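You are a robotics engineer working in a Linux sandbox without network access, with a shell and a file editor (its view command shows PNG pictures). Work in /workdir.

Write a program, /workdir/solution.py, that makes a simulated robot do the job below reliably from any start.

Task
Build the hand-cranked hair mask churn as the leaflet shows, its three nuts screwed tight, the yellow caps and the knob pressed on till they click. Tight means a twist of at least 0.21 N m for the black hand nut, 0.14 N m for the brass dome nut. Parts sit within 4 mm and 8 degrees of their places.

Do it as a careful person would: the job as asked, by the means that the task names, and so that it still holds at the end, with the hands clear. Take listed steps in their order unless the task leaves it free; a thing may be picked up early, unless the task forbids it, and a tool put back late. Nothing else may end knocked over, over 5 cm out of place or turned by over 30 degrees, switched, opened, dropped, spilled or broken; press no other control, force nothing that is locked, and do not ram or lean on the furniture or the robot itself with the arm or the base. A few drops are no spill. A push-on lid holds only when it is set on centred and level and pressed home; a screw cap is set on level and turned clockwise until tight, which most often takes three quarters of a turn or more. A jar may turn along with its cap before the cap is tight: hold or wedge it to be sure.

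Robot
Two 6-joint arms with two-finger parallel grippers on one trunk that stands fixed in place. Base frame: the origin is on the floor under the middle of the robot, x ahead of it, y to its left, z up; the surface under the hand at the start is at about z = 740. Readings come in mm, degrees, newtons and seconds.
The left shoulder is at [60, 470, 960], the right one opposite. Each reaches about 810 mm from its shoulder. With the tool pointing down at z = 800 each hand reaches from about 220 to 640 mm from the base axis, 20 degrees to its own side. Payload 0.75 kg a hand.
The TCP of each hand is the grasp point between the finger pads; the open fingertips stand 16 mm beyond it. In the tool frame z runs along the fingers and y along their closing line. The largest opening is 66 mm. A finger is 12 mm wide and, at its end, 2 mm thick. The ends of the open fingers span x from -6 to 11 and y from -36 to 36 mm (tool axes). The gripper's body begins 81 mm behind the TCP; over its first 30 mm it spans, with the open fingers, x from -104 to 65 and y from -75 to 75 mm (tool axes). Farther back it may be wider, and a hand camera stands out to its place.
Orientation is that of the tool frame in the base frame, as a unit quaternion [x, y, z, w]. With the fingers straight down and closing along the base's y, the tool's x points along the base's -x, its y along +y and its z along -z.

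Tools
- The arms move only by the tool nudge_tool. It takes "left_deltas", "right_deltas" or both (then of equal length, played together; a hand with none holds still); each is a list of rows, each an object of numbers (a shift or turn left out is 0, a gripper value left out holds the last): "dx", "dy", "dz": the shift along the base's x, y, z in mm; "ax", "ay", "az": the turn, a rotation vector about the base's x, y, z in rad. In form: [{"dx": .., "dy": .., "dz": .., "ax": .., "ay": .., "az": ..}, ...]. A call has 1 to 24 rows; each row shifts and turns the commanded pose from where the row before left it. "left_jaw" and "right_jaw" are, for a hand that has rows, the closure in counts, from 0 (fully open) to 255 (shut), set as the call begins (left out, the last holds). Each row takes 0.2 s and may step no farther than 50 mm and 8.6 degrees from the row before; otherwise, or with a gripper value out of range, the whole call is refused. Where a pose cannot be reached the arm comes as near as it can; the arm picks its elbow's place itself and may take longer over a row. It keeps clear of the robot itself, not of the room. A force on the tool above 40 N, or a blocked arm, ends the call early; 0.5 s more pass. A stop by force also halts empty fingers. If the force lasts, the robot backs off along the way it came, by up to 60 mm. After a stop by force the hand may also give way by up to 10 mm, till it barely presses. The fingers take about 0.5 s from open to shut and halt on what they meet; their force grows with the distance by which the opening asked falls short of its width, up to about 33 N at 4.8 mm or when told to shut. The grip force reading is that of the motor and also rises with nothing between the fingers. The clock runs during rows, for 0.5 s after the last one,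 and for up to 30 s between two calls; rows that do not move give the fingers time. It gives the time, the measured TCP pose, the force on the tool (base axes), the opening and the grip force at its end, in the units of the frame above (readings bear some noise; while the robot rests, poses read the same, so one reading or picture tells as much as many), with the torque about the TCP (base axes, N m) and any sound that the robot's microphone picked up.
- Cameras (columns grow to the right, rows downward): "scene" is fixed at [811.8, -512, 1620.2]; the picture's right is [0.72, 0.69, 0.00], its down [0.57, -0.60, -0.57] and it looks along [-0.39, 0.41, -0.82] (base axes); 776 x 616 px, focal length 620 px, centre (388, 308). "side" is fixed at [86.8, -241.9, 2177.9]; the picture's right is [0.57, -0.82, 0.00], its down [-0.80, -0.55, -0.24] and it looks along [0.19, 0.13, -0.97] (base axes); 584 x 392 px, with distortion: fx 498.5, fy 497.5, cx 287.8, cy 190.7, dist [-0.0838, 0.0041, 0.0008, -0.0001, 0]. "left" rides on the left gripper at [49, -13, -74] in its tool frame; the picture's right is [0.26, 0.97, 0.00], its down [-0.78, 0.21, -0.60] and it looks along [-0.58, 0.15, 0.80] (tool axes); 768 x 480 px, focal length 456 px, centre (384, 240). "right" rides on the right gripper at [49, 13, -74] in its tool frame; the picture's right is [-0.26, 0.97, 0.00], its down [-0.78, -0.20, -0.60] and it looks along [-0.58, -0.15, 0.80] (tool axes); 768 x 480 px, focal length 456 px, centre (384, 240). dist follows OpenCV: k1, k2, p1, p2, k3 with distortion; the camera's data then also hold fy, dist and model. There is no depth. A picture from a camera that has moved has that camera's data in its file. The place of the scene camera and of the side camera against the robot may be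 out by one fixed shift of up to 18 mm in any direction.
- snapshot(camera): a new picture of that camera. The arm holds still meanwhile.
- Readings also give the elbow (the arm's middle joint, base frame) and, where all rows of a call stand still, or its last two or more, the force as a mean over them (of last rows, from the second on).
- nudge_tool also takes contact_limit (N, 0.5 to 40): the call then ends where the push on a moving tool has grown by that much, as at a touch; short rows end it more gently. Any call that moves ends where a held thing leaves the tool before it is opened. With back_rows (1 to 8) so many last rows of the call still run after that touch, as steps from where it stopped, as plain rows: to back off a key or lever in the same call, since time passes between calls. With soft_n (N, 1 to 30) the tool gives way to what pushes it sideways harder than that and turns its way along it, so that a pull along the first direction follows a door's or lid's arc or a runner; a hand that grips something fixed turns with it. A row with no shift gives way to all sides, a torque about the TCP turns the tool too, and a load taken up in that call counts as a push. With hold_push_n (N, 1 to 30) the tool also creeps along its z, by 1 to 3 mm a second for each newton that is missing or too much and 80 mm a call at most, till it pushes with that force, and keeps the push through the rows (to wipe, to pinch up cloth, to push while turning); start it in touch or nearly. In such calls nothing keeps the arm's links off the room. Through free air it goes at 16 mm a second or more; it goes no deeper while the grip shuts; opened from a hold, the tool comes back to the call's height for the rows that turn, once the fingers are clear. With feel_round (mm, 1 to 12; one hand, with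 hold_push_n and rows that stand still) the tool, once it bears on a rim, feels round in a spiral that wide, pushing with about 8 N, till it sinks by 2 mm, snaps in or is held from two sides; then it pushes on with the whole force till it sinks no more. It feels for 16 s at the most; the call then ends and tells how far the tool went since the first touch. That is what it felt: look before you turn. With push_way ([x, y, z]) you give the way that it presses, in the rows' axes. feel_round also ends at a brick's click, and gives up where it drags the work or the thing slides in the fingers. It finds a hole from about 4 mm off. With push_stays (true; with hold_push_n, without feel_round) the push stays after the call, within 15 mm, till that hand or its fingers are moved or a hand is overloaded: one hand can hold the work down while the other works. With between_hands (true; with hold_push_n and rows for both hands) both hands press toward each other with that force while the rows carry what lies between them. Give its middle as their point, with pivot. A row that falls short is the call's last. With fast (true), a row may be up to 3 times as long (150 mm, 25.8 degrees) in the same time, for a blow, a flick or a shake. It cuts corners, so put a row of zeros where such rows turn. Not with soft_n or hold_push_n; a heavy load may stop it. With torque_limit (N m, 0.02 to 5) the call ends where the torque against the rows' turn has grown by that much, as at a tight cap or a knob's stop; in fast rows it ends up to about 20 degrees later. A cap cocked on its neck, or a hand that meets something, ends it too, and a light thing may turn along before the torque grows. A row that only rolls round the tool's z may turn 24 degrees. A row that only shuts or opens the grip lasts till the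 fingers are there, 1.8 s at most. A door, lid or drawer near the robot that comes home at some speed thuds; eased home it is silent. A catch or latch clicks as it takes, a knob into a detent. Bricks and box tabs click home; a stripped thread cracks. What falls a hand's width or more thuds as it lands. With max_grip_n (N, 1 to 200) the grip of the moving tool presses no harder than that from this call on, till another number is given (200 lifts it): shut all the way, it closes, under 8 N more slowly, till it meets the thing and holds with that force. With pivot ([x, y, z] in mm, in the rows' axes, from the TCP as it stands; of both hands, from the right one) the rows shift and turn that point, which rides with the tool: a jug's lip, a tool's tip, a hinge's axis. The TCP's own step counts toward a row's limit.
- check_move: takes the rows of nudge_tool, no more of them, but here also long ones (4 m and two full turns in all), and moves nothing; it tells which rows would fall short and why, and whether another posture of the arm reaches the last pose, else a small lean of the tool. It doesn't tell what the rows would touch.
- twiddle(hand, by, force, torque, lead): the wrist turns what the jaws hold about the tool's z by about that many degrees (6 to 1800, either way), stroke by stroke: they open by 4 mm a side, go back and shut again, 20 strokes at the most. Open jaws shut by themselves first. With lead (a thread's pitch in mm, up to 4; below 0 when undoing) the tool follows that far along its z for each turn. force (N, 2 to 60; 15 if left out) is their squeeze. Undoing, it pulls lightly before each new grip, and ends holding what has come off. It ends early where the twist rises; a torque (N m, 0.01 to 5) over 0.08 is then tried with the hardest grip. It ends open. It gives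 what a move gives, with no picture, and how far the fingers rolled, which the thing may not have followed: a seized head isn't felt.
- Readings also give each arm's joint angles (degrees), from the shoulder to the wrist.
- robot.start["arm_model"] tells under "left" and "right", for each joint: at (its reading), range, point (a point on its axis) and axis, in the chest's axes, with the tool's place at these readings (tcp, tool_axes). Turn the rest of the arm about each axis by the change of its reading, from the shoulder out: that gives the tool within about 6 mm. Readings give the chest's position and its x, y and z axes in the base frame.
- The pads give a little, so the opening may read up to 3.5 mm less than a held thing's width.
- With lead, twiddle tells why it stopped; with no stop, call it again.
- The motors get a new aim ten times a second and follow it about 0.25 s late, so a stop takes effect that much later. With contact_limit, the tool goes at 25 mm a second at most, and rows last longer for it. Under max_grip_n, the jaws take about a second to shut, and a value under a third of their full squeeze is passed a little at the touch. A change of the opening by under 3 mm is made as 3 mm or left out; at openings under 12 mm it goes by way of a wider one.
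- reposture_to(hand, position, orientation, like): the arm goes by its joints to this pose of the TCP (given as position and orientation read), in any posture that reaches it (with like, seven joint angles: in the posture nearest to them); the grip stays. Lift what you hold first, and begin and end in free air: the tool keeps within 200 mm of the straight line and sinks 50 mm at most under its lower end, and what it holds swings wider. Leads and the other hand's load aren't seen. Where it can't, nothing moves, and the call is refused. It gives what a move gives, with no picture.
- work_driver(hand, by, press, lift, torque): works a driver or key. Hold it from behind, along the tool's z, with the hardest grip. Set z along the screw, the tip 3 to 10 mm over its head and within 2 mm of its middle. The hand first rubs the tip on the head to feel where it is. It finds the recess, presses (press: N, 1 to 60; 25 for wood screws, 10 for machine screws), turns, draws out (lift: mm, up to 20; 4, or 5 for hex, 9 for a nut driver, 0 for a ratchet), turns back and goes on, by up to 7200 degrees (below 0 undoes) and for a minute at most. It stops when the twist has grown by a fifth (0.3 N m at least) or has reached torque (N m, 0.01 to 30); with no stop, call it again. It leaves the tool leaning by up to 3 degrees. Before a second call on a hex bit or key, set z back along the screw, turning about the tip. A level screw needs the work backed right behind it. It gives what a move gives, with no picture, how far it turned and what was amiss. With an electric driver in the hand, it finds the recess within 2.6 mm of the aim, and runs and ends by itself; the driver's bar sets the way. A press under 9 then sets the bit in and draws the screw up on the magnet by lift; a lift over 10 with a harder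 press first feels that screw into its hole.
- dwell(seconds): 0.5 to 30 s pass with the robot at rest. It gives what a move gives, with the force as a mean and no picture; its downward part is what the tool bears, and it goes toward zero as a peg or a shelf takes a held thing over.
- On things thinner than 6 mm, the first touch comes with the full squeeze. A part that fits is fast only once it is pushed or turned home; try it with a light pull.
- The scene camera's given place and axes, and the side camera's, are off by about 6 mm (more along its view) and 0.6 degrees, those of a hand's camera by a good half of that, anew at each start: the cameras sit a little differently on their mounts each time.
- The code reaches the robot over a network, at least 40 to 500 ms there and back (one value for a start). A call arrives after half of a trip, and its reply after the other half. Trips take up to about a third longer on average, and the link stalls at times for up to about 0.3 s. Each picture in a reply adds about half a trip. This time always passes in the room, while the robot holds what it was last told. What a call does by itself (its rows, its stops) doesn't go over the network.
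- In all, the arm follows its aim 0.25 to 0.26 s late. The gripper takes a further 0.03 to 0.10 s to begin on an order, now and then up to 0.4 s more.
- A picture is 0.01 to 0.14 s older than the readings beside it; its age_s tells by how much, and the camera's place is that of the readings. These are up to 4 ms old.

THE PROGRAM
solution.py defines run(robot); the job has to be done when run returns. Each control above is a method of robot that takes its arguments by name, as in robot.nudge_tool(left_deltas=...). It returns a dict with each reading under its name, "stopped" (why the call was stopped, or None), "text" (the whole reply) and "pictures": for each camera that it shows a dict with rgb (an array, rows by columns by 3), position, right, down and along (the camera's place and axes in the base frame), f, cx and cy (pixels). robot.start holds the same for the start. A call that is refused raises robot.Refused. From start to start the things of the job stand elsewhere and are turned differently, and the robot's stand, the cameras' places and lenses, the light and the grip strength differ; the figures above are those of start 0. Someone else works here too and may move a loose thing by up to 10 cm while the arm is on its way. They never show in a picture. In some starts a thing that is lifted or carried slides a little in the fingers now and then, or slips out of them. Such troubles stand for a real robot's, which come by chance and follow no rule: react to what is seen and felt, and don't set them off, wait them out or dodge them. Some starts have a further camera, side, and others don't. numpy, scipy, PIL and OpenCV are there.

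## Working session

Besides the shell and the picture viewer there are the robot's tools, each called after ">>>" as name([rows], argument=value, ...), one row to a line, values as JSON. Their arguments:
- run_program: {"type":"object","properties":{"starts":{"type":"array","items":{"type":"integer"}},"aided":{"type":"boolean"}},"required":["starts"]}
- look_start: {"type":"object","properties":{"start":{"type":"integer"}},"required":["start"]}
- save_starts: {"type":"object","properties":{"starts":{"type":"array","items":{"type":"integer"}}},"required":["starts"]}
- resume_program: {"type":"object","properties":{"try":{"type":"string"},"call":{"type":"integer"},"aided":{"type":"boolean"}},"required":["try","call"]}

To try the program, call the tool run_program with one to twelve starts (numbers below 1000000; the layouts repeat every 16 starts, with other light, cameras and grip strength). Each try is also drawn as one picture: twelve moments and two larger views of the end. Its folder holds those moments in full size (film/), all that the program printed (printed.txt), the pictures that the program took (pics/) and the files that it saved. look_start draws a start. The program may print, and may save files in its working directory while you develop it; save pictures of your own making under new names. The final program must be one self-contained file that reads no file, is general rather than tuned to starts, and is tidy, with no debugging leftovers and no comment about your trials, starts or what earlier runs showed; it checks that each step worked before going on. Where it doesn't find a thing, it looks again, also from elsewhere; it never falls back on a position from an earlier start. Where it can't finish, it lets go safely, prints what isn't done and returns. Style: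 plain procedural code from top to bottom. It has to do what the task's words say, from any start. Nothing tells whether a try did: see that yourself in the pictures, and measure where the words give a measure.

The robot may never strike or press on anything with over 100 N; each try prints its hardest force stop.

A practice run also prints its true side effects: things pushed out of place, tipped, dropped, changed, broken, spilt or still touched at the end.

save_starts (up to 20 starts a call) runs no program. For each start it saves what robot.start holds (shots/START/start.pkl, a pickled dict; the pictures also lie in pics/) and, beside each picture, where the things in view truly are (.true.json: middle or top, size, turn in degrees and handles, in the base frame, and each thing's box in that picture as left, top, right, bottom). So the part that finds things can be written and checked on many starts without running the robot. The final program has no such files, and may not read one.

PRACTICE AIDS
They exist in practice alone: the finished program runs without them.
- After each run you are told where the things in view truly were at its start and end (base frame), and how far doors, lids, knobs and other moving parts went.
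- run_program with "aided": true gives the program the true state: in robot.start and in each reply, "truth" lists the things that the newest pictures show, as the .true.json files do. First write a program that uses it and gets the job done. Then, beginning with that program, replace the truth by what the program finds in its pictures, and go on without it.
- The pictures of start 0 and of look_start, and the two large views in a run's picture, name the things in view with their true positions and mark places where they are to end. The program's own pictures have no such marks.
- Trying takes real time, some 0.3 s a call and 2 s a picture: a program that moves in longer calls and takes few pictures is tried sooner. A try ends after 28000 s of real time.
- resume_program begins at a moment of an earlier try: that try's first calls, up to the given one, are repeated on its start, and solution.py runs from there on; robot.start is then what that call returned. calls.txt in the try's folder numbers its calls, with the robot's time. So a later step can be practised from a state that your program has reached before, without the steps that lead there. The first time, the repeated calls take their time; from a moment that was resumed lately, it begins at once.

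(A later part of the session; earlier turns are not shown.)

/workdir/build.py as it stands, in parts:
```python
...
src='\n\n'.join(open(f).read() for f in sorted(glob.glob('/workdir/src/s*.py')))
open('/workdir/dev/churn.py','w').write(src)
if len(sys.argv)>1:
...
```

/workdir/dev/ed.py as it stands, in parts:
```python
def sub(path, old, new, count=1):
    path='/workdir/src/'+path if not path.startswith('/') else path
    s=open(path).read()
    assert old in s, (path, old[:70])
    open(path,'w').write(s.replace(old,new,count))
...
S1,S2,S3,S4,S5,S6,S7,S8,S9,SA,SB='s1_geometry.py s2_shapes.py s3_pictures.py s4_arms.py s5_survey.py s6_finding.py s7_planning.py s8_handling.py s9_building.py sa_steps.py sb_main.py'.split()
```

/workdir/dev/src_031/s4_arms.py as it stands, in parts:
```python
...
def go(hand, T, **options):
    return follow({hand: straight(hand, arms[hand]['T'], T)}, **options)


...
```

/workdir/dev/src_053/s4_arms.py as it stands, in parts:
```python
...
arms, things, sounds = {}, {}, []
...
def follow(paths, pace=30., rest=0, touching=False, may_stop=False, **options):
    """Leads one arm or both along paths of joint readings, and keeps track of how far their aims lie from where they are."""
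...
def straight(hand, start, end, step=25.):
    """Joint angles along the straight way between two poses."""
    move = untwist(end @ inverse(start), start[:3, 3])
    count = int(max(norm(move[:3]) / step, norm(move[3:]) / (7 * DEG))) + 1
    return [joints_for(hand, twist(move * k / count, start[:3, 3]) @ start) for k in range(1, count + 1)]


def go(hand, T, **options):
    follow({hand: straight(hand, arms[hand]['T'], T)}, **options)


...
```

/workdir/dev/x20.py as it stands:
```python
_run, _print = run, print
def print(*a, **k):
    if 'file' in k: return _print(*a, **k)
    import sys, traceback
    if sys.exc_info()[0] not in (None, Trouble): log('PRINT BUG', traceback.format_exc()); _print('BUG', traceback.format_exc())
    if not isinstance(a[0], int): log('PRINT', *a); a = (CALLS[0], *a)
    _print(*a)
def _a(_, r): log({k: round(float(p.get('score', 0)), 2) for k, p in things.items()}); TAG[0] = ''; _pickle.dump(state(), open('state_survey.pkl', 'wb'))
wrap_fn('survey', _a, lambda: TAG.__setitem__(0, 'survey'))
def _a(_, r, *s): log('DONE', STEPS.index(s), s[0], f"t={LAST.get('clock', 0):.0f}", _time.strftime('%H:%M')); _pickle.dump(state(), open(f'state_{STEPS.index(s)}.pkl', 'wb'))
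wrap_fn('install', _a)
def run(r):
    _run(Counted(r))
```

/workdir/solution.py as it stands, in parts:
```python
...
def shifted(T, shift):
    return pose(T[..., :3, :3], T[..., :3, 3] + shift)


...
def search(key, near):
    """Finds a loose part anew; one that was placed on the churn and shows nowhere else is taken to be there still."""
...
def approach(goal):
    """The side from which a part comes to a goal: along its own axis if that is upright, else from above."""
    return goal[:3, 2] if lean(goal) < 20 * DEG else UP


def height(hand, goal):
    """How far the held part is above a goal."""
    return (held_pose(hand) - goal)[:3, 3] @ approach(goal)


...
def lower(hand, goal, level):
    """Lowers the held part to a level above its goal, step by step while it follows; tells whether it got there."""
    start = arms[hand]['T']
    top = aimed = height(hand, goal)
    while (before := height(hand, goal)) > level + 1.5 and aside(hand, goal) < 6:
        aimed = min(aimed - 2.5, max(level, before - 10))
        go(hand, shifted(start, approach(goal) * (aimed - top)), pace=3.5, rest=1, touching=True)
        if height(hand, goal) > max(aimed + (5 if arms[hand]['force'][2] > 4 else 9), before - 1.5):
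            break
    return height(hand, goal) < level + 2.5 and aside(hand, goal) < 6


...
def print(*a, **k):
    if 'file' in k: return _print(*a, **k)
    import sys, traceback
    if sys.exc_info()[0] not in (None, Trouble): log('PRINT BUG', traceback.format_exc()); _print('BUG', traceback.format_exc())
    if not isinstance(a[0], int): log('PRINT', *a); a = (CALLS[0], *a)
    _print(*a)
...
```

View /workdir/runs/053_start49/film.png

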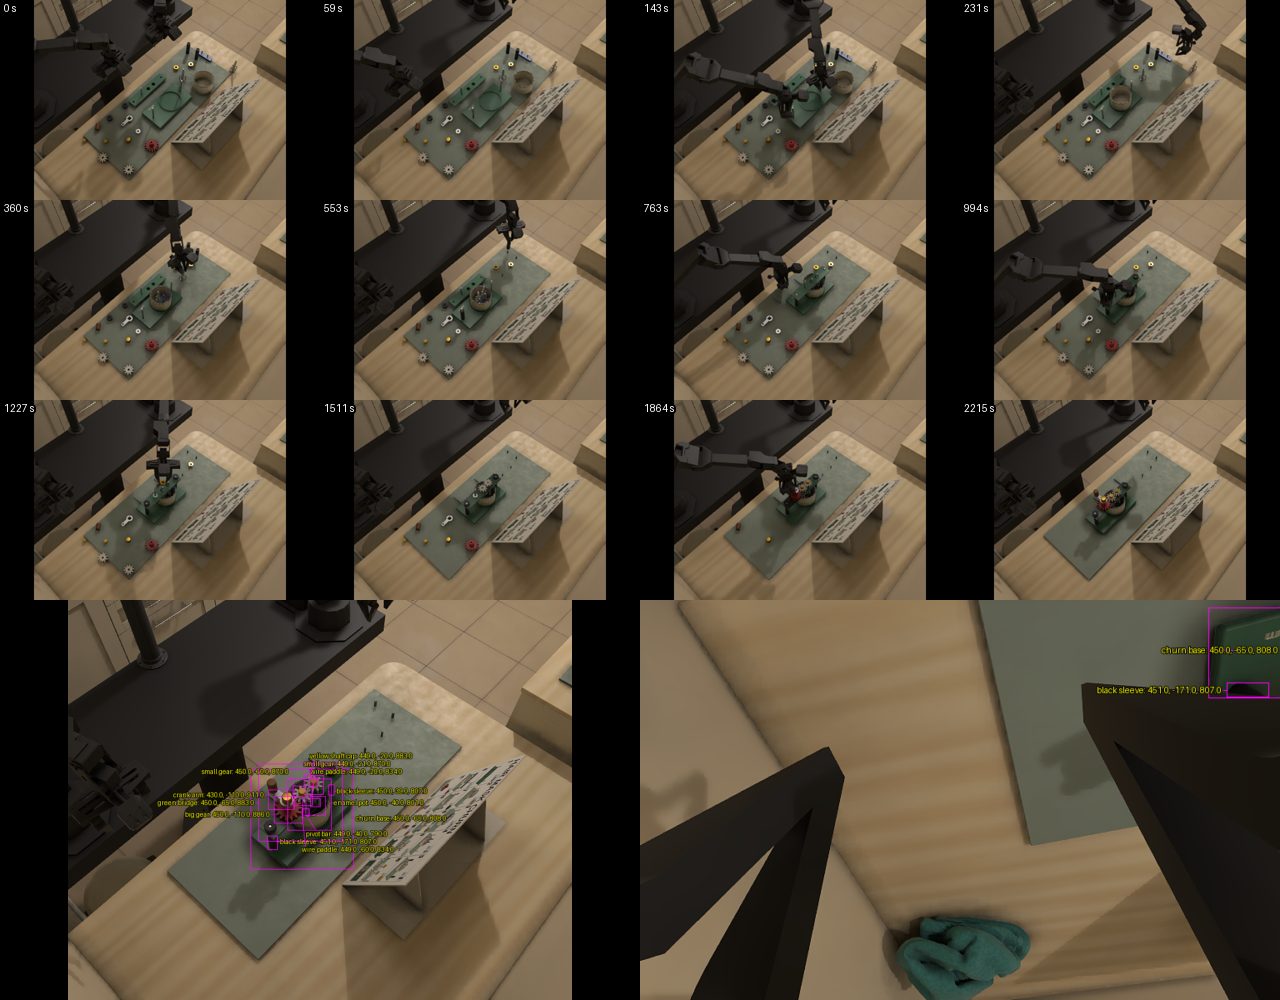

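View /workdir/runs/053_start73/film.png

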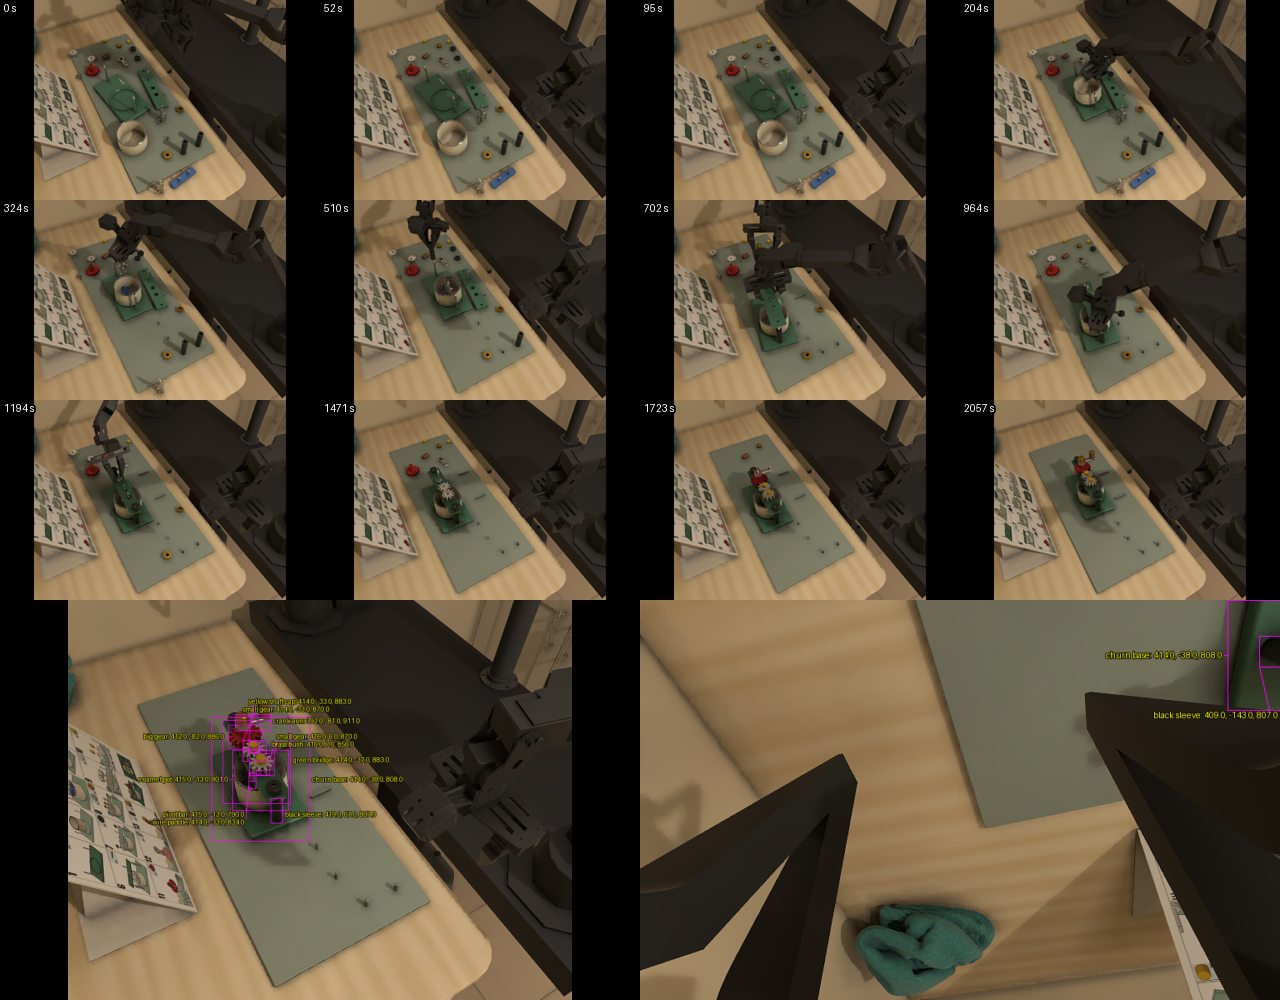

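```bash
cd /workdir; export OMP_NUM_THREADS=1; cat > /tmp/e.py <<'EOF'
import sys; sys.path.insert(0,'/workdir/dev')
from ed import *
sub('/workdir/src/s4_arms.py',"    follow({hand: straight(hand, arms[hand]['T'], T)}, **options)","    return follow({hand: straight(hand, arms[hand]['T'], T)}, **options)")
sub(S8,"""        go(hand, shifted(start, approach(goal) * (aimed - top)), pace=3.5, rest=1, touching=True)
        if height(hand, goal) > max(""","""        through = go(hand, shifted(start, approach(goal) * (aimed - top)), pace=3.5, rest=1, touching=True, may_stop=True)
        if not through or height(hand, goal) > max(""")
EOF
cat dev/ed.py; python3 /tmp/e.py; python3 build.py final; grep -n -A12 "^def lower" solution.py; grep -n -B1 -A8 "follow" dev/hook*.py | head -40; python3 - <<'EOF'
import ast,re,collections
src=open('/workdir/solution.py').read(); t=ast.parse(src)
names=collections.Counter(re.findall(r'[A-Za-z_]\w*',src))
defs=[n.name for n in t.body if isinstance(n,(ast.FunctionDef,ast.ClassDef))]+[x.id for n in t.body if isinstance(n,ast.Assign) for tg in n.targets for x in ast.walk(tg) if isinstance(x,ast.Name)]
print('unused',[d for d in defs if names[d]<2],'dups',[d for d,c in collections.Counter(defs).items() if c>1])
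for f in [n for n in ast.walk(t) if isinstance(n,ast.FunctionDef)]:
    st={x.id for x in ast.walk(f) if isinstance(x,ast.Name) and isinstance(x.ctx,ast.Store)}|{a.arg for a in f.args.args}
    ld={x.id for x in ast.walk(f) if isinstance(x,ast.Name) and isinstance(x.ctx,ast.Load)}
    if st-ld-{'_'}: print(f.name,st-ld)
print('lines',src.count('\n'),'longest',max(map(len,src.splitlines())),sum(len(l)>140 for l in src.splitlines()))
print([l for l in src.splitlines() if re.search(r'open\(|pickle|truth|print\(|TODO|debug|\btrial|earlier run|start \d',l)])
EOF
```

```text
def sub(path, old, new, count=1):
    path='/workdir/src/'+path if not path.startswith('/') else path
    s=open(path).read()
    assert old in s, (path, old[:70])
    open(path,'w').write(s.replace(old,new,count))
def cut(path, start, end, new):
    path='/workdir/src/'+path if not path.startswith('/') else path
    s=open(path).read()
    i=s.index(start); j=s.index(end,i) if end else len(s)
    open(path,'w').write(s[:i]+new+s[j:])
S1,S2,S3,S4,S5,S6,S7,S8,S9,SA,SB='s1_geometry.py s2_shapes.py s3_pictures.py s4_arms.py s5_survey.py s6_finding.py s7_planning.py s8_handling.py s9_building.py sa_steps.py sb_main.py'.split()
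1586:def lower(hand, goal, level):
1587-    """Lowers the held part to a level above its goal, step by step while it follows; tells whether it got there."""
1588-    start = arms[hand]['T']
1589-    top = aimed = height(hand, goal)
1590-    while (before := height(hand, goal)) > level + 1.5 and aside(hand, goal) < 6:
1591-        aimed = min(aimed - 2.5, max(level, before - 10))
1592-        through = go(hand, shifted(start, approach(goal) * (aimed - top)), pace=3.5, rest=1, touching=True, may_stop=True)
1593-        if not through or height(hand, goal) > max(aimed + (5 if arms[hand]['force'][2] > 4 else 9), before - 1.5):
1594-            break
1595-    return height(hand, goal) < level + 2.5 and aside(hand, goal) < 6
1596-
1597-
1598-def hover(hand, goal, level):
dev/hook.py-66-MOVES = []
dev/hook.py:67:_follow = follow
dev/hook.py:68:def follow(paths, **k):
dev/hook.py-69-    before = {h: dict(hand=h, q0=arms[h]['q'].copy(), slack0=arms[h]['slack'].copy(), path=np.array(paths[h]), held=arms[h]['held'], touching=k.get('touching', False), pace=k.get('pace', 30), rest=k.get('rest', 0), lead=rows_along(h, paths[h], k.get('pace', 30.))[1], tag=TAG[0]) for h in paths}
dev/hook.py-70-    try:
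dev/hook.py:71:        return _follow(paths, **k)
dev/hook.py-72-    finally:
dev/hook.py-73-        for h, b in before.items():
dev/hook.py-74-            MOVES.append(dict(b, q1=arms[h]['q'].copy(), F=LAST.get(h + '_contact_force'), M=LAST.get(h + '_moment'), call=CALLS[0], stopped=LAST.get('stopped'), rub=np.array(arms[h].get('rubbing', 1)).copy()))
dev/hook.py-75-            with open('moves.pkl', 'ab') as f: _pickle.dump(MOVES[-1], f)
unused ['on_level'] dups []
in_sight {'seen'}
run {'link'}
lines 2251 longest 155 6
["            print(f'Trouble: {trouble}.')", '        print(f\'Giving up, since {trouble}. Not built on: {", ".join(step[0] for step in left)}.\')', "            print(f'Trouble: {trouble}.')", "        print('The churn is built.')"]
```

```bash
cd /workdir; sed -n 30,100p src/s1*.py; cat src/s2*.py
```

```text
    return rot(a, 2, 0)


def rot_z(a):
    return rot(a, 0, 1)


def turn(vector):
    return cv2.Rodrigues(np.array(vector, float))[0]


def turn_vector(R):
    return Rotation.from_matrix(R).as_rotvec()


def pose(R, p):
    T = np.zeros(np.broadcast_shapes(np.shape(R)[:-2], np.shape(p)[:-1]) + (4, 4))
    T[..., :3, :3], T[..., :3, 3], T[..., 3, 3] = R, p, 1
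    return T


def at(x, y, z, yaw=0.):
    return pose(rot_z(yaw), [x, y, z])


def inverse(T):
    return np.linalg.inv(T)


def apply(T, points):
    """One pose applied to points, or many poses to the same points."""
    shift = T[..., None, :3, 3] if np.ndim(points) == 2 else T[..., :3, 3]
    return np.asarray(points, float) @ np.swapaxes(T[..., :3, :3], -1, -2) + shift


def shifted(T, shift):
    return pose(T[..., :3, :3], T[..., :3, 3] + shift)


def twist(x, about):
    """The motion that shifts by x[:3] and turns by x[3:] about a point."""
    R = turn(x[3:])
    return pose(R, about + x[:3] - R @ about)


def untwist(motion, about):
    return np.r_[apply(motion, about) - about, turn_vector(motion[:3, :3])]


def norm(v):
    return np.linalg.norm(v, axis=-1)


def unit(v):
    return v / np.maximum(norm(v), 1e-9)[..., None]


def wrap(a, period=2 * np.pi):
    return (a + period / 2) % period - period / 2


def heading(T):
    return np.arctan2(T[1, 0] - T[0, 1], T[0, 0] + T[1, 1])


def lean(T):
    return np.arccos(np.clip(T[..., 2, 2], -1, 1))
# ---------------------------------------------------------------- shapes

def circle(r, x=0., y=0.):
    a = np.linspace(0, 2 * np.pi, int(np.clip(6 * r, 24, 120)), endpoint=False)
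    n = np.c_[np.cos(a), np.sin(a)]
    return dict(p=n * r + [x, y], n=n, centre=np.array([x, y]), r=r)


def polygon(corners, step=1.):
    corners = np.array(corners, float)
    p, n = [], []
    for a, b in zip(corners, np.roll(corners, -1, 0)):
        k = max(1, round(norm(b - a) / step))
        p.append(a + (np.arange(k)[:, None] + .5) / k * (b - a))
        n.append(np.tile(unit(b - a)[::-1] * [1, -1], (k, 1)))
    return dict(p=np.vstack(p), n=np.vstack(n), corners=corners)


def box(length, width, x=0., y=0., step=1., yaw=0.):
    corners = np.array([[-1, -1], [1, -1], [1, 1], [-1, 1]]) * [length / 2, width / 2]
    return polygon(corners @ rot_z(-yaw)[:2, :2] + [x, y], step)


def lobed(r, depth, lobes):
    a = np.arange(6 * lobes) * np.pi / 3 / lobes
    return polygon(np.c_[np.cos(a), np.sin(a)] * (r + depth * np.cos(lobes * a))[:, None], 3)


def toothed(teeth, flank):
    """The outline of a gear with a tooth on its x axis; flank lists radius and half width from root to tip."""
    tooth = np.vstack([np.array(flank) * [1, -1], flank[::-1]])
    return polygon(np.vstack([tooth @ rot_z(-2 * np.pi * k / teeth)[:2, :2] for k in range(teeth)]), 2)


def arc_ended(r, width):
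    a = np.linspace(-1, 1, 5) * np.arcsin(width / 2 / r)
    arc = r * np.c_[np.cos(a), np.sin(a)]
    return polygon(np.vstack([arc, -arc]), 1.5)


def at_levels(rim, *levels):
    return np.column_stack([np.tile(rim, (len(levels), 1)), np.repeat(levels, len(rim))])


def solid(outline, z0, z1, holes=(), top=0., foot=0., steel=False):
    """An upright prism; top and foot round its edges off (None: that edge is not looked for)."""
    s = dict(outline=outline, z0=z0, z1=z1, holes=holes, top=top, foot=foot, steel=steel)
    if any('corners' in o for o in (outline, *holes)):
        low = outline['p'].min(0) - 3
        size = outline['p'].max(0) + 3 - low
        scale = min(6., 900 / size.max())
        mask = np.zeros((size * scale).astype(int)[::-1] + 1, np.uint8)
        for o in (outline, *holes):
            cv2.fillPoly(mask, [np.int32((o.get('corners', o['p']) - low) * scale * 16)], int(o is outline), shift=4)
        s.update(mask=cv2.erode(mask, np.ones((5, 5))), low=low, scale=scale)
    return s


def pin(r, z0, z1, x=0., chamfer=1.5):
    return [solid(circle(r, x), z0, z1 - chamfer, steel=True),
            solid(circle(r - chamfer, x), z1 - chamfer, z1, foot=None, steel=True)]


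def wire_loops(reach, z0, z1, r):
    ends = [((6, z0), (reach - 3, z0)), ((reach, z0 + 3), (reach, z1 - 3)), ((6, z1), (reach - 3, z1))]
    return [dict(rod=[rot_z(k * np.pi / 2) @ [x, 0, z] for x, z in pair], r=r, steel=True) for k in range(4) for pair in ends]


def kind(name, colour, solids, **facts):
    """A kind of part, which looks the same after a turn by period degrees (0: after any).

    It can rest at the tilts in rests, and after a fall at those in falls too, each with a turn about its own axis from spins.
    """
    skin = []
    for s in solids:
        if 'rod' in s:
            skin.append(np.linspace(*s['rod'], 6) * [1.1, 1.1, 1])
        else:
            rim = s['outline']['p'][::max(1, round(3 / np.median(norm(np.diff(s['outline']['p'], axis=0)))))]
            skin.append(at_levels(rim, *np.linspace(s['z0'], s['z1'], int((s['z1'] - s['z0']) / 8) + 2)))
    skin = np.vstack(skin)
    middle = (skin.min(0) + skin.max(0)) / 2
    return dict(dict(count=1, period=0, rests=(0,), falls=(), spins=(45,), name=name, colour=colour, solids=solids, skin=skin,
                     middle=middle, height=skin[:, 2].max(), size=norm(skin - middle).max()), **facts)


def moved(part, motion):
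    return dict(part, T=motion @ part['T'])


def middle(part):
    return apply(part['T'], part['middle'])


KINDS = {k['name']: k for k in (
    kind('mat', 'mat', [solid(box(800, 320, step=5), -8, 0, top=2.5, foot=None)], period=180),
    kind('base', 'green', [solid(box(250, 130, step=3), 0, 18, top=5.3, foot=6.5),
                           solid(circle(59.4, 25), 18, 22.8, [circle(54.7, 25)]), *pin(4, 18, 120, 105), *pin(4, 18, 120, -105)],
         period=360),
    kind('pot', 'cream', [solid(circle(54), 0, 3.6, top=None, foot=2.4), solid(circle(51), 3.5, 3.7, foot=None),
                          solid(circle(54), 3.6, 66.6, [circle(51)], top=None, foot=None), solid(circle(54), 66.6, 69, [circle(51)]),
                          solid(circle(53.3), 69, 70, [circle(51.5)], foot=None)]),
    kind('bar', 'blue', [solid(arc_ended(49.5, 24), 0, 11), *pin(3, 11, 40, 20), *pin(3, 11, 40, -20)],
         period=180, falls=(90, 109), spins=(90,)),
    kind('paddle', 'steel', [solid(circle(5.9), 0, 82), solid(box(7.5, 7.5), 82, 94.1), *pin(3.5, 94.1, 103, chamfer=1),
                             *wire_loops(16.35, 6.5, 48.4, 1.9)], count=2, period=90, rests=(0, 90)),
    kind('sleeve', 'black', [solid(circle(10), 0, 82, [circle(4.4)])], count=2, rests=(0, 90)),
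    kind('bridge', 'green', [solid(box(240, 50, step=2), 0, 8, [circle(4.4, 105), circle(4.4, -105), circle(9.5, 5), circle(9.5, 45)]),
                             *pin(4, 8, 71, -45)], period=360, falls=(90, 109), spins=(90, 270)),
    kind('nut', 'black', [solid(circle(7.7), 0, 4, [circle(4.3)]), solid(lobed(14.5, .5, 8), 4, 15.9, [circle(4.3)], top=1.7, foot=1.25),
                          solid(circle(13.07), 15.9, 16, [circle(4.3)], foot=None)],
         count=2, period=45, rests=(0, 180), falls=(90,), spins=(22.5,)),
    kind('collar', 'steel', [solid(circle(12), 0, 8, [circle(4.4)])], falls=(90,)),
    kind('bush', 'brass', [solid(circle(8.9), 0, 6.5, [circle(6.4)]), solid(circle(14), 6.5, 14.5, [circle(6.4)])],
         count=2, rests=(0, 54, 90, 180)),
    kind('gear', 'white', [solid(toothed(10, [(14.8, 2.46), (19.7, 2.7), (23.5, .83)]), 0, 12, [box(8.6, 8.6)])],
         count=2, period=180, teeth=10, falls=(90,), spins=(18,)),
    kind('cap', 'yellow', [solid(circle(9), 0, 11, [circle(3.5)], top=None), solid(circle(9), 8, 14, top=2.2, foot=None)],
         count=2, rests=(0, 90, 180)),
    kind('big gear', 'red', [solid(toothed(15, [(24.85, 2.5), (29.8, 2.65), (33.5, .83)]), 0, 12), solid(circle(12), 12, 34),
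                             solid(box(15.5, 15.5), 34, 44, [circle(4.4)])], period=360, teeth=15, falls=(90, 127), spins=(0, 12)),
    kind('crank', 'steel', [solid(circle(15.9), 0, 10, [box(16.6, 16.6)]), solid(box(41, 17.5, 33.5), 0, 9.1, top=1),
                            *pin(4, 9.1, 26, 45)], period=360, falls=(90, 110), spins=(82, 278)),
    kind('knob', 'brown', [solid(circle(11), 0, 28, [circle(5)], top=None), solid(circle(11), 24, 32, top=3, foot=None)],
         rests=(0, 90, 180)),
    kind('dome nut', 'brass', [solid(circle(11.8), 0, 14, [circle(4.3)], top=None), solid(circle(11.8), 10, 17, top=2.7, foot=None)],
         rests=(0, 90, 180)))}
```

```bash
cd /workdir; export OMP_NUM_THREADS=1; grep -n "ray(\|residue\|on_level" src/*.py | cut -c1-160; awk 'length>140{print FILENAME": "FNR": "$0}' src/*.py; grep -n "on_level\|ray(" dev/hook*.py dev/x20.py dev/t_dry.py
```

```text
src/s1_geometry.py:11:UP = np.array([0., 0., 1.])
src/s1_geometry.py:38:    return cv2.Rodrigues(np.array(vector, float))[0]
src/s1_geometry.py:62:    return np.asarray(points, float) @ np.swapaxes(T[..., :3, :3], -1, -2) + shift
src/s2_shapes.py:6:    return dict(p=n * r + [x, y], n=n, centre=np.array([x, y]), r=r)
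src/s2_shapes.py:10:    corners = np.array(corners, float)
src/s2_shapes.py:20:    corners = np.array([[-1, -1], [1, -1], [1, 1], [-1, 1]]) * [length / 2, width / 2]
src/s2_shapes.py:31:    tooth = np.vstack([np.array(flank) * [1, -1], flank[::-1]])
src/s3_pictures.py:24:            Q = np.clip((Q - s['low']) * s['scale'] + .5, 0, np.array(s['mask'].shape[::-1]) - 1).astype(int)
src/s3_pictures.py:71:                for a in np.arctan2(d[1], d[0]) + np.array([-1, 1]) * np.arccos(o['r'] / norm(d)):
src/s3_pictures.py:72:                    n = np.array([np.cos(a), np.sin(a), 0])
src/s3_pictures.py:88:def ray(view, pixel):
src/s3_pictures.py:89:    d = (np.asarray(pixel) - view['centre']) / view['f']
src/s3_pictures.py:93:def on_level(view, pixel, z):
src/s3_pictures.py:94:    d, eye = ray(view, pixel), view['T'][:3, 3]
src/s3_pictures.py:176:    prior = np.diag(np.asarray(spread, float) ** -2) if np.ndim(spread) == 1 else spread
src/s4_arms.py:4:SHOULDER = {hand: np.array([60, 470. * side, 960]) for hand, side in SIDE.items()}
src/s4_arms.py:5:UPPER_ARM, FOREARM, HAND = np.array([59.55, 0, 300]), 300., 199.8
src/s4_arms.py:7:RUN_UP = np.array([.3, .9, .5, .4, .4, .3]) * DEG
src/s4_arms.py:8:STIFFNESS = np.array([2, 5.3, 3.5, 1.2, 2.1, 1]) * 1000 / DEG
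src/s4_arms.py:11:FINGER = np.array([[8.42, 0, 15.37], [8.32, 1.5, 15.77], [-1.33, -.15, 15], [-.79, 1.5, 14],
src/s4_arms.py:13:KNUCKLE = np.array([[x, y, z] for x, z in ((19, -38), (28.5, -49), (31.5, -60), (20, -72), (-24, -75), (-24, -45)) for y in (5, 34)] +
src/s4_arms.py:27:    return (pose(tool, wrist + tool[:, 2] * HAND), np.array([SHOULDER[hand], SHOULDER[hand], elbow, wrist, wrist, wrist]),
src/s4_arms.py:28:            np.array([UP, waist[:, 1], waist[:, 1], fore[:, 2], rolled[:, 1], tool[:, 2]]))
src/s4_arms.py:63:        arms[hand].update(q=q, T=tool_at(hand, q), width=reply[hand + '_width'], force=np.array(reply[hand + '_contact_force']))
src/s4_arms.py:113:    return np.array([.15, .1 + .0016 * norm((wrist - SHOULDER[hand])[:2]), .42, .18, .25, .1]) * DEG
src/s4_arms.py:120:    return chain(hand, q - levers * np.array([0, .65, .52, 2, 1.3, 0]) * DEG / 300)[0]
src/s4_arms.py:212:                centre=np.array([picture['cx'] - .5, picture['cy'] - .5]), tool=arm['T'], T=arm['T'] @ arm['mount'])
src/s4_arms.py:242:    spread = np.array([3, 3, 3, .005, .005, .005])
src/s4_arms.py:261:    fits = [fit_fingers(dict(view, T=shifted(MOUNT[hand], 4.5 * np.array(cell) - 9)), MOUNT[hand]) for cell in np.ndindex(5, 5, 5)]
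src/s5_survey.py:4:FLAT = np.array([30, 30, .05, .0005, .0005, .1])
src/s5_survey.py:5:ERROR_SPREAD = np.r_[np.array([.7, .5, .5, 2.2, 1.5, 2.5]) * DEG, 4, 2.5, 1.7, .005, .006, .003]
src/s5_survey.py:6:VIEW_SPREAD = np.array([.4, .4, .4, .001, .001, .001])
src/s5_survey.py:9:def aim_view(view, residue=np.zeros(6)):
src/s5_survey.py:13:    view['T'] = twist(residue, T[:3, 3]) @ T
src/s5_survey.py:44:        for view, residue in zip(views, x[first_view:].reshape(-1, 6)):
src/s5_survey.py:45:            aim_view(view, residue)
src/s5_survey.py:46:            view['residue'] = residue
src/s6_finding.py:140:    scores = np.array([cv2.filter2D(evidence, -1, stencil(part, R), borderType=cv2.BORDER_CONSTANT) for R in ways])
src/s6_finding.py:162:        uv = np.clip(uv + .5, 0, np.array(view['free'].shape[::-1]) - 1).astype(int)
src/s6_finding.py:178:        pick = line['contour'] & ~np.array([s['steel'] for s in part['solids']])[line['solid']]
src/s6_finding.py:213:    return dict(part, T=part['T'] @ twist(np.array([0, 0, 0, np.pi, 0, 0]), part['middle']))
src/s7_planning.py:20:MAP_CORNER, MAP_CELL = np.array([0., -800.]), 2.
src/s7_planning.py:26:SHELF, GUARDS = (144, 834), np.array([[0, 38, -55, 81], [0, -38, -55, 81], [-144, 0, -110, 35], [0, 0, -118, 108]])
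src/s7_planning.py:83:            points = apply(part['T'], np.array(s['rod']) if 'rod' in s else at_levels(s['outline']['p'][::2], s['z0'], s['z1']))
src/s7_planning.py:185:        able = np.isfinite(strain(hand, np.array(ends + near), REACH + 9)) | [up == 0, down == 0, False, False]
src/s7_planning.py:198:            q = joints_for(hand, np.array(way[2]))
src/s7_planning.py:200:            room = headroom(H, np.array([tool_at(hand, sample) for sample in samples]), points).min()
src/s7_planning.py:215:    follow({hand: joints_for(hand, np.array(poses[1:]))}, pace=24 if held else 36, rest=1, jaw=None if held else jaw)
src/s7_planning.py:232:    R = np.array([turn(np.cross(outwards, UP) * tilt * DEG) for tilt in range(least, 60, 5)]) @ rot_z(-SIDE[hand] * yaw * DEG) @ DOWN
src/s7_planning.py:235:        T = pose(R, point - R @ apply(MOUNT[hand], (distance + more) * unit(np.array([0, -.2, 1]))))
src/s7_planning.py:245:    view = dict(T=arm['mount'], tool=np.eye(4), f=456, centre=np.array([384, 240]), image=np.zeros((480, 768)))
src/s7_planning.py:248:    framed = np.array([in_picture(view, project(view, local)) for local in apply(inverse(T), points)])
src/s7_planning.py:260:    rays = unit(np.array([(u, v, 1) for u in (0, -.2, .2, -.4, .4) for v in (-.1, -.25)]))
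src/s8_handling.py:19:    return [(np.array([x, y * SIDE[hand], MAT]), yaw + yaw_by) for x, y, yaw in SURVEY]
src/s8_handling.py:111:    droop = twist(np.array([0, 0, 0, 0, sag * DEG, 0]), np.array([12, 0, 0]))
src/s8_handling.py:183:    part, own, pads = things[arm['held']], [dict(view, T=arm['mount'])], np.array([3., 0, 10])
src/s8_handling.py:248:    return np.array([(-105, 0, 0), (105, 0, 0)] if part['name'] == 'bridge' else [(0, 0, 0)])
src/s8_handling.py:333:        poses = np.array([part['T'], *(shifted(spot, 10 * UP) for spot in spots)])
src/s8_handling.py:334:        T = np.array([poses[:, None] @ G @ at(0, 0, -back) for back in (0, 45)])
src/s9_building.py:8:    wrists = apply(T, np.array(points) + [0, 0, HAND + 20])
src/s9_building.py:92:    motions = np.array([between(start, goal, k / count) @ inverse(start) for k in range(count + 1)])
src/s9_building.py:94:    was, now = (np.array([T[:3, 3] * [1, 1, 0] for T in poses]) for poses in (tools.values(), [arms[hand]['T'] for hand in SIDE]))
src/s6_finding.py: 137:     height = {'mat': 0, 'base': 16, 'bridge': 16, 'big gear': 12, 'bar': 11, 'paddle': 20, 'crank': 8, 'pot': 10}.get(part['name'], part['height'] * .6)
src/s6_finding.py: 169:         return norm(point - view['T'][:3, 3]) / (.01 + in_picture(view, project(view, point + 15 * np.r_[np.eye(3), -np.eye(3)])).mean() ** 3)
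src/s6_finding.py: 206:     if not in_picture(view, uv).all() or any(hidden(o['solids'], *(apply(inverse(o['T']), p) for p in (points, eye))).any() for o in others):
src/s6_finding.py: 288:             if guess['score'] > least and count < guess['count'] and all(norm(middle(guess) - middle(p)) > 18 or p['size'] > 100 for p in things.values()):
src/s7_planning.py: 59:         costs.append(np.abs(tilt / DEG - 12) / 30 + .5 * (low > HOLDS[name][0][2]) + np.abs(x - HOLDS[name][0][0]) / 30 * (name == 'bridge'))
src/s9_building.py: 66:             through = follow({hand: joints_for(hand, shifted(aims[hand], lag[hand])) for hand in SIDE}, rest=2, touching=True, may_stop=True)
dev/hook.py:24:                log(' ', name, opts, f"t={rep['clock']:.0f}", *[f"{h[0]} p={np.array(rep[h + '_position'])} F={np.array(rep[h + '_contact_force'])} w={rep[h + '_width']} g={rep[h + '_grasp_force']}" for h in hs], rep['stopped'] or '', ' '.join(extra)[:600])
dev/hook.py:48:    _Image.fromarray(im).save(f"v{v['call']:04d}.jpg", quality=88)
dev/hook.py:65:    return text + f" true {apply(B, t['centre'])} yaw {wrap(t['yaw'] - b['yaw'], 360):.1f} tilt {t.get('tilt')} z {np.array(t.get('foot_top_z', [0, 0])) - 748}"
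dev/hook.py:69:    before = {h: dict(hand=h, q0=arms[h]['q'].copy(), slack0=arms[h]['slack'].copy(), path=np.array(paths[h]), held=arms[h]['held'], touching=k.get('touching', False), pace=k.get('pace', 30), rest=k.get('rest', 0), lead=rows_along(h, paths[h], k.get('pace', 30.))[1], tag=TAG[0]) for h in paths}
dev/hook.py:74:            MOVES.append(dict(b, q1=arms[h]['q'].copy(), F=LAST.get(h + '_contact_force'), M=LAST.get(h + '_moment'), call=CALLS[0], stopped=LAST.get('stopped'), rub=np.array(arms[h].get('rubbing', 1)).copy()))
dev/t_dry.py:7:def setq(h,q): arms[h].update(q=np.array(q),T=tool_at(h,q))
dev/t_dry.py:13:        qs=np.vstack([np.linspace(a,b,int(np.abs(b-a).max()/DEG/2)+2) for a,b in zip([arms[h]['q'],*path],path)]); T=np.array([tool_at(h,q) for q in qs])
dev/t_dry.py:19:            o=arms[other(h)]; d=norm(T[:,None,:3,3]-T[:,None,:3,2]*np.array([0,80,160])[:,None]-apply(o['T'],[0,0,-80])).min()
```

```bash
cd /workdir; export OMP_NUM_THREADS=1; cp dev/churn.py /tmp/churn_before.py; grep -n "[ (]fit(" src/*.py | cut -c1-200; sed -n 5,9p dev/hook1.py | cut -c1-260
```

```text
src/s3_pictures.py:170:def fit(views, parts, about, spread, others=(), start=np.eye(4), reaches=FINE):
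src/s6_finding.py:185:    motion, share, count, _ = fit(views, [part], middle(part), spread, others, reaches=reaches)
src/s8_handling.py:83:            motion, share, _, _ = fit(best_views(views, middle(guess), 4), [things[key] for key in built()], T[:3, 3],
src/s8_handling.py:134:        motion, share, count, _ = fit([view], [things[key] for key in firm], view['tool'][:3, 3], spread,
src/s8_handling.py:189:    motion, share, count, _ = fit(own, [dict(part, T=arm['grip'])], pads, [1.5, .5, 1.2, .01, .02, .03], reaches=CLOSE[1:])
src/s8_handling.py:194:            motion, share, count, _ = fit(own, [dict(part, T=grip)], pads, [3, .5, 2.5, .01, .05, .06], reaches=(18, 13, *CLOSE))
src/s8_handling.py:196:        motion, share, _, _ = fit(own, [dict(part, T=best[1])], pads, [1, .5, 1, .01, .015, .02], reaches=CLOSE[2:])
    globals()[name] = g
def tilt_of(G): return round(np.degrees(np.arctan2(-G[2, 0], -G[2, 2])))
def _a(_, r, *a, **k): LAST['fit'] = (round(r[1], 2), r[2])
wrap_fn('fit', _a)
def _a(T, ok, views, key, spread, *_, **__): log('part', key, ok, round(things[key].get('share', 0), 2), rel(things[key]['T'], T), 'at', (inverse(things['base']['T']) @ things[key]['T'])[:3, 3], 'tool', (inverse(things[key]['T']) @ views[-1]['tool'])[:3, 3]); 
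```

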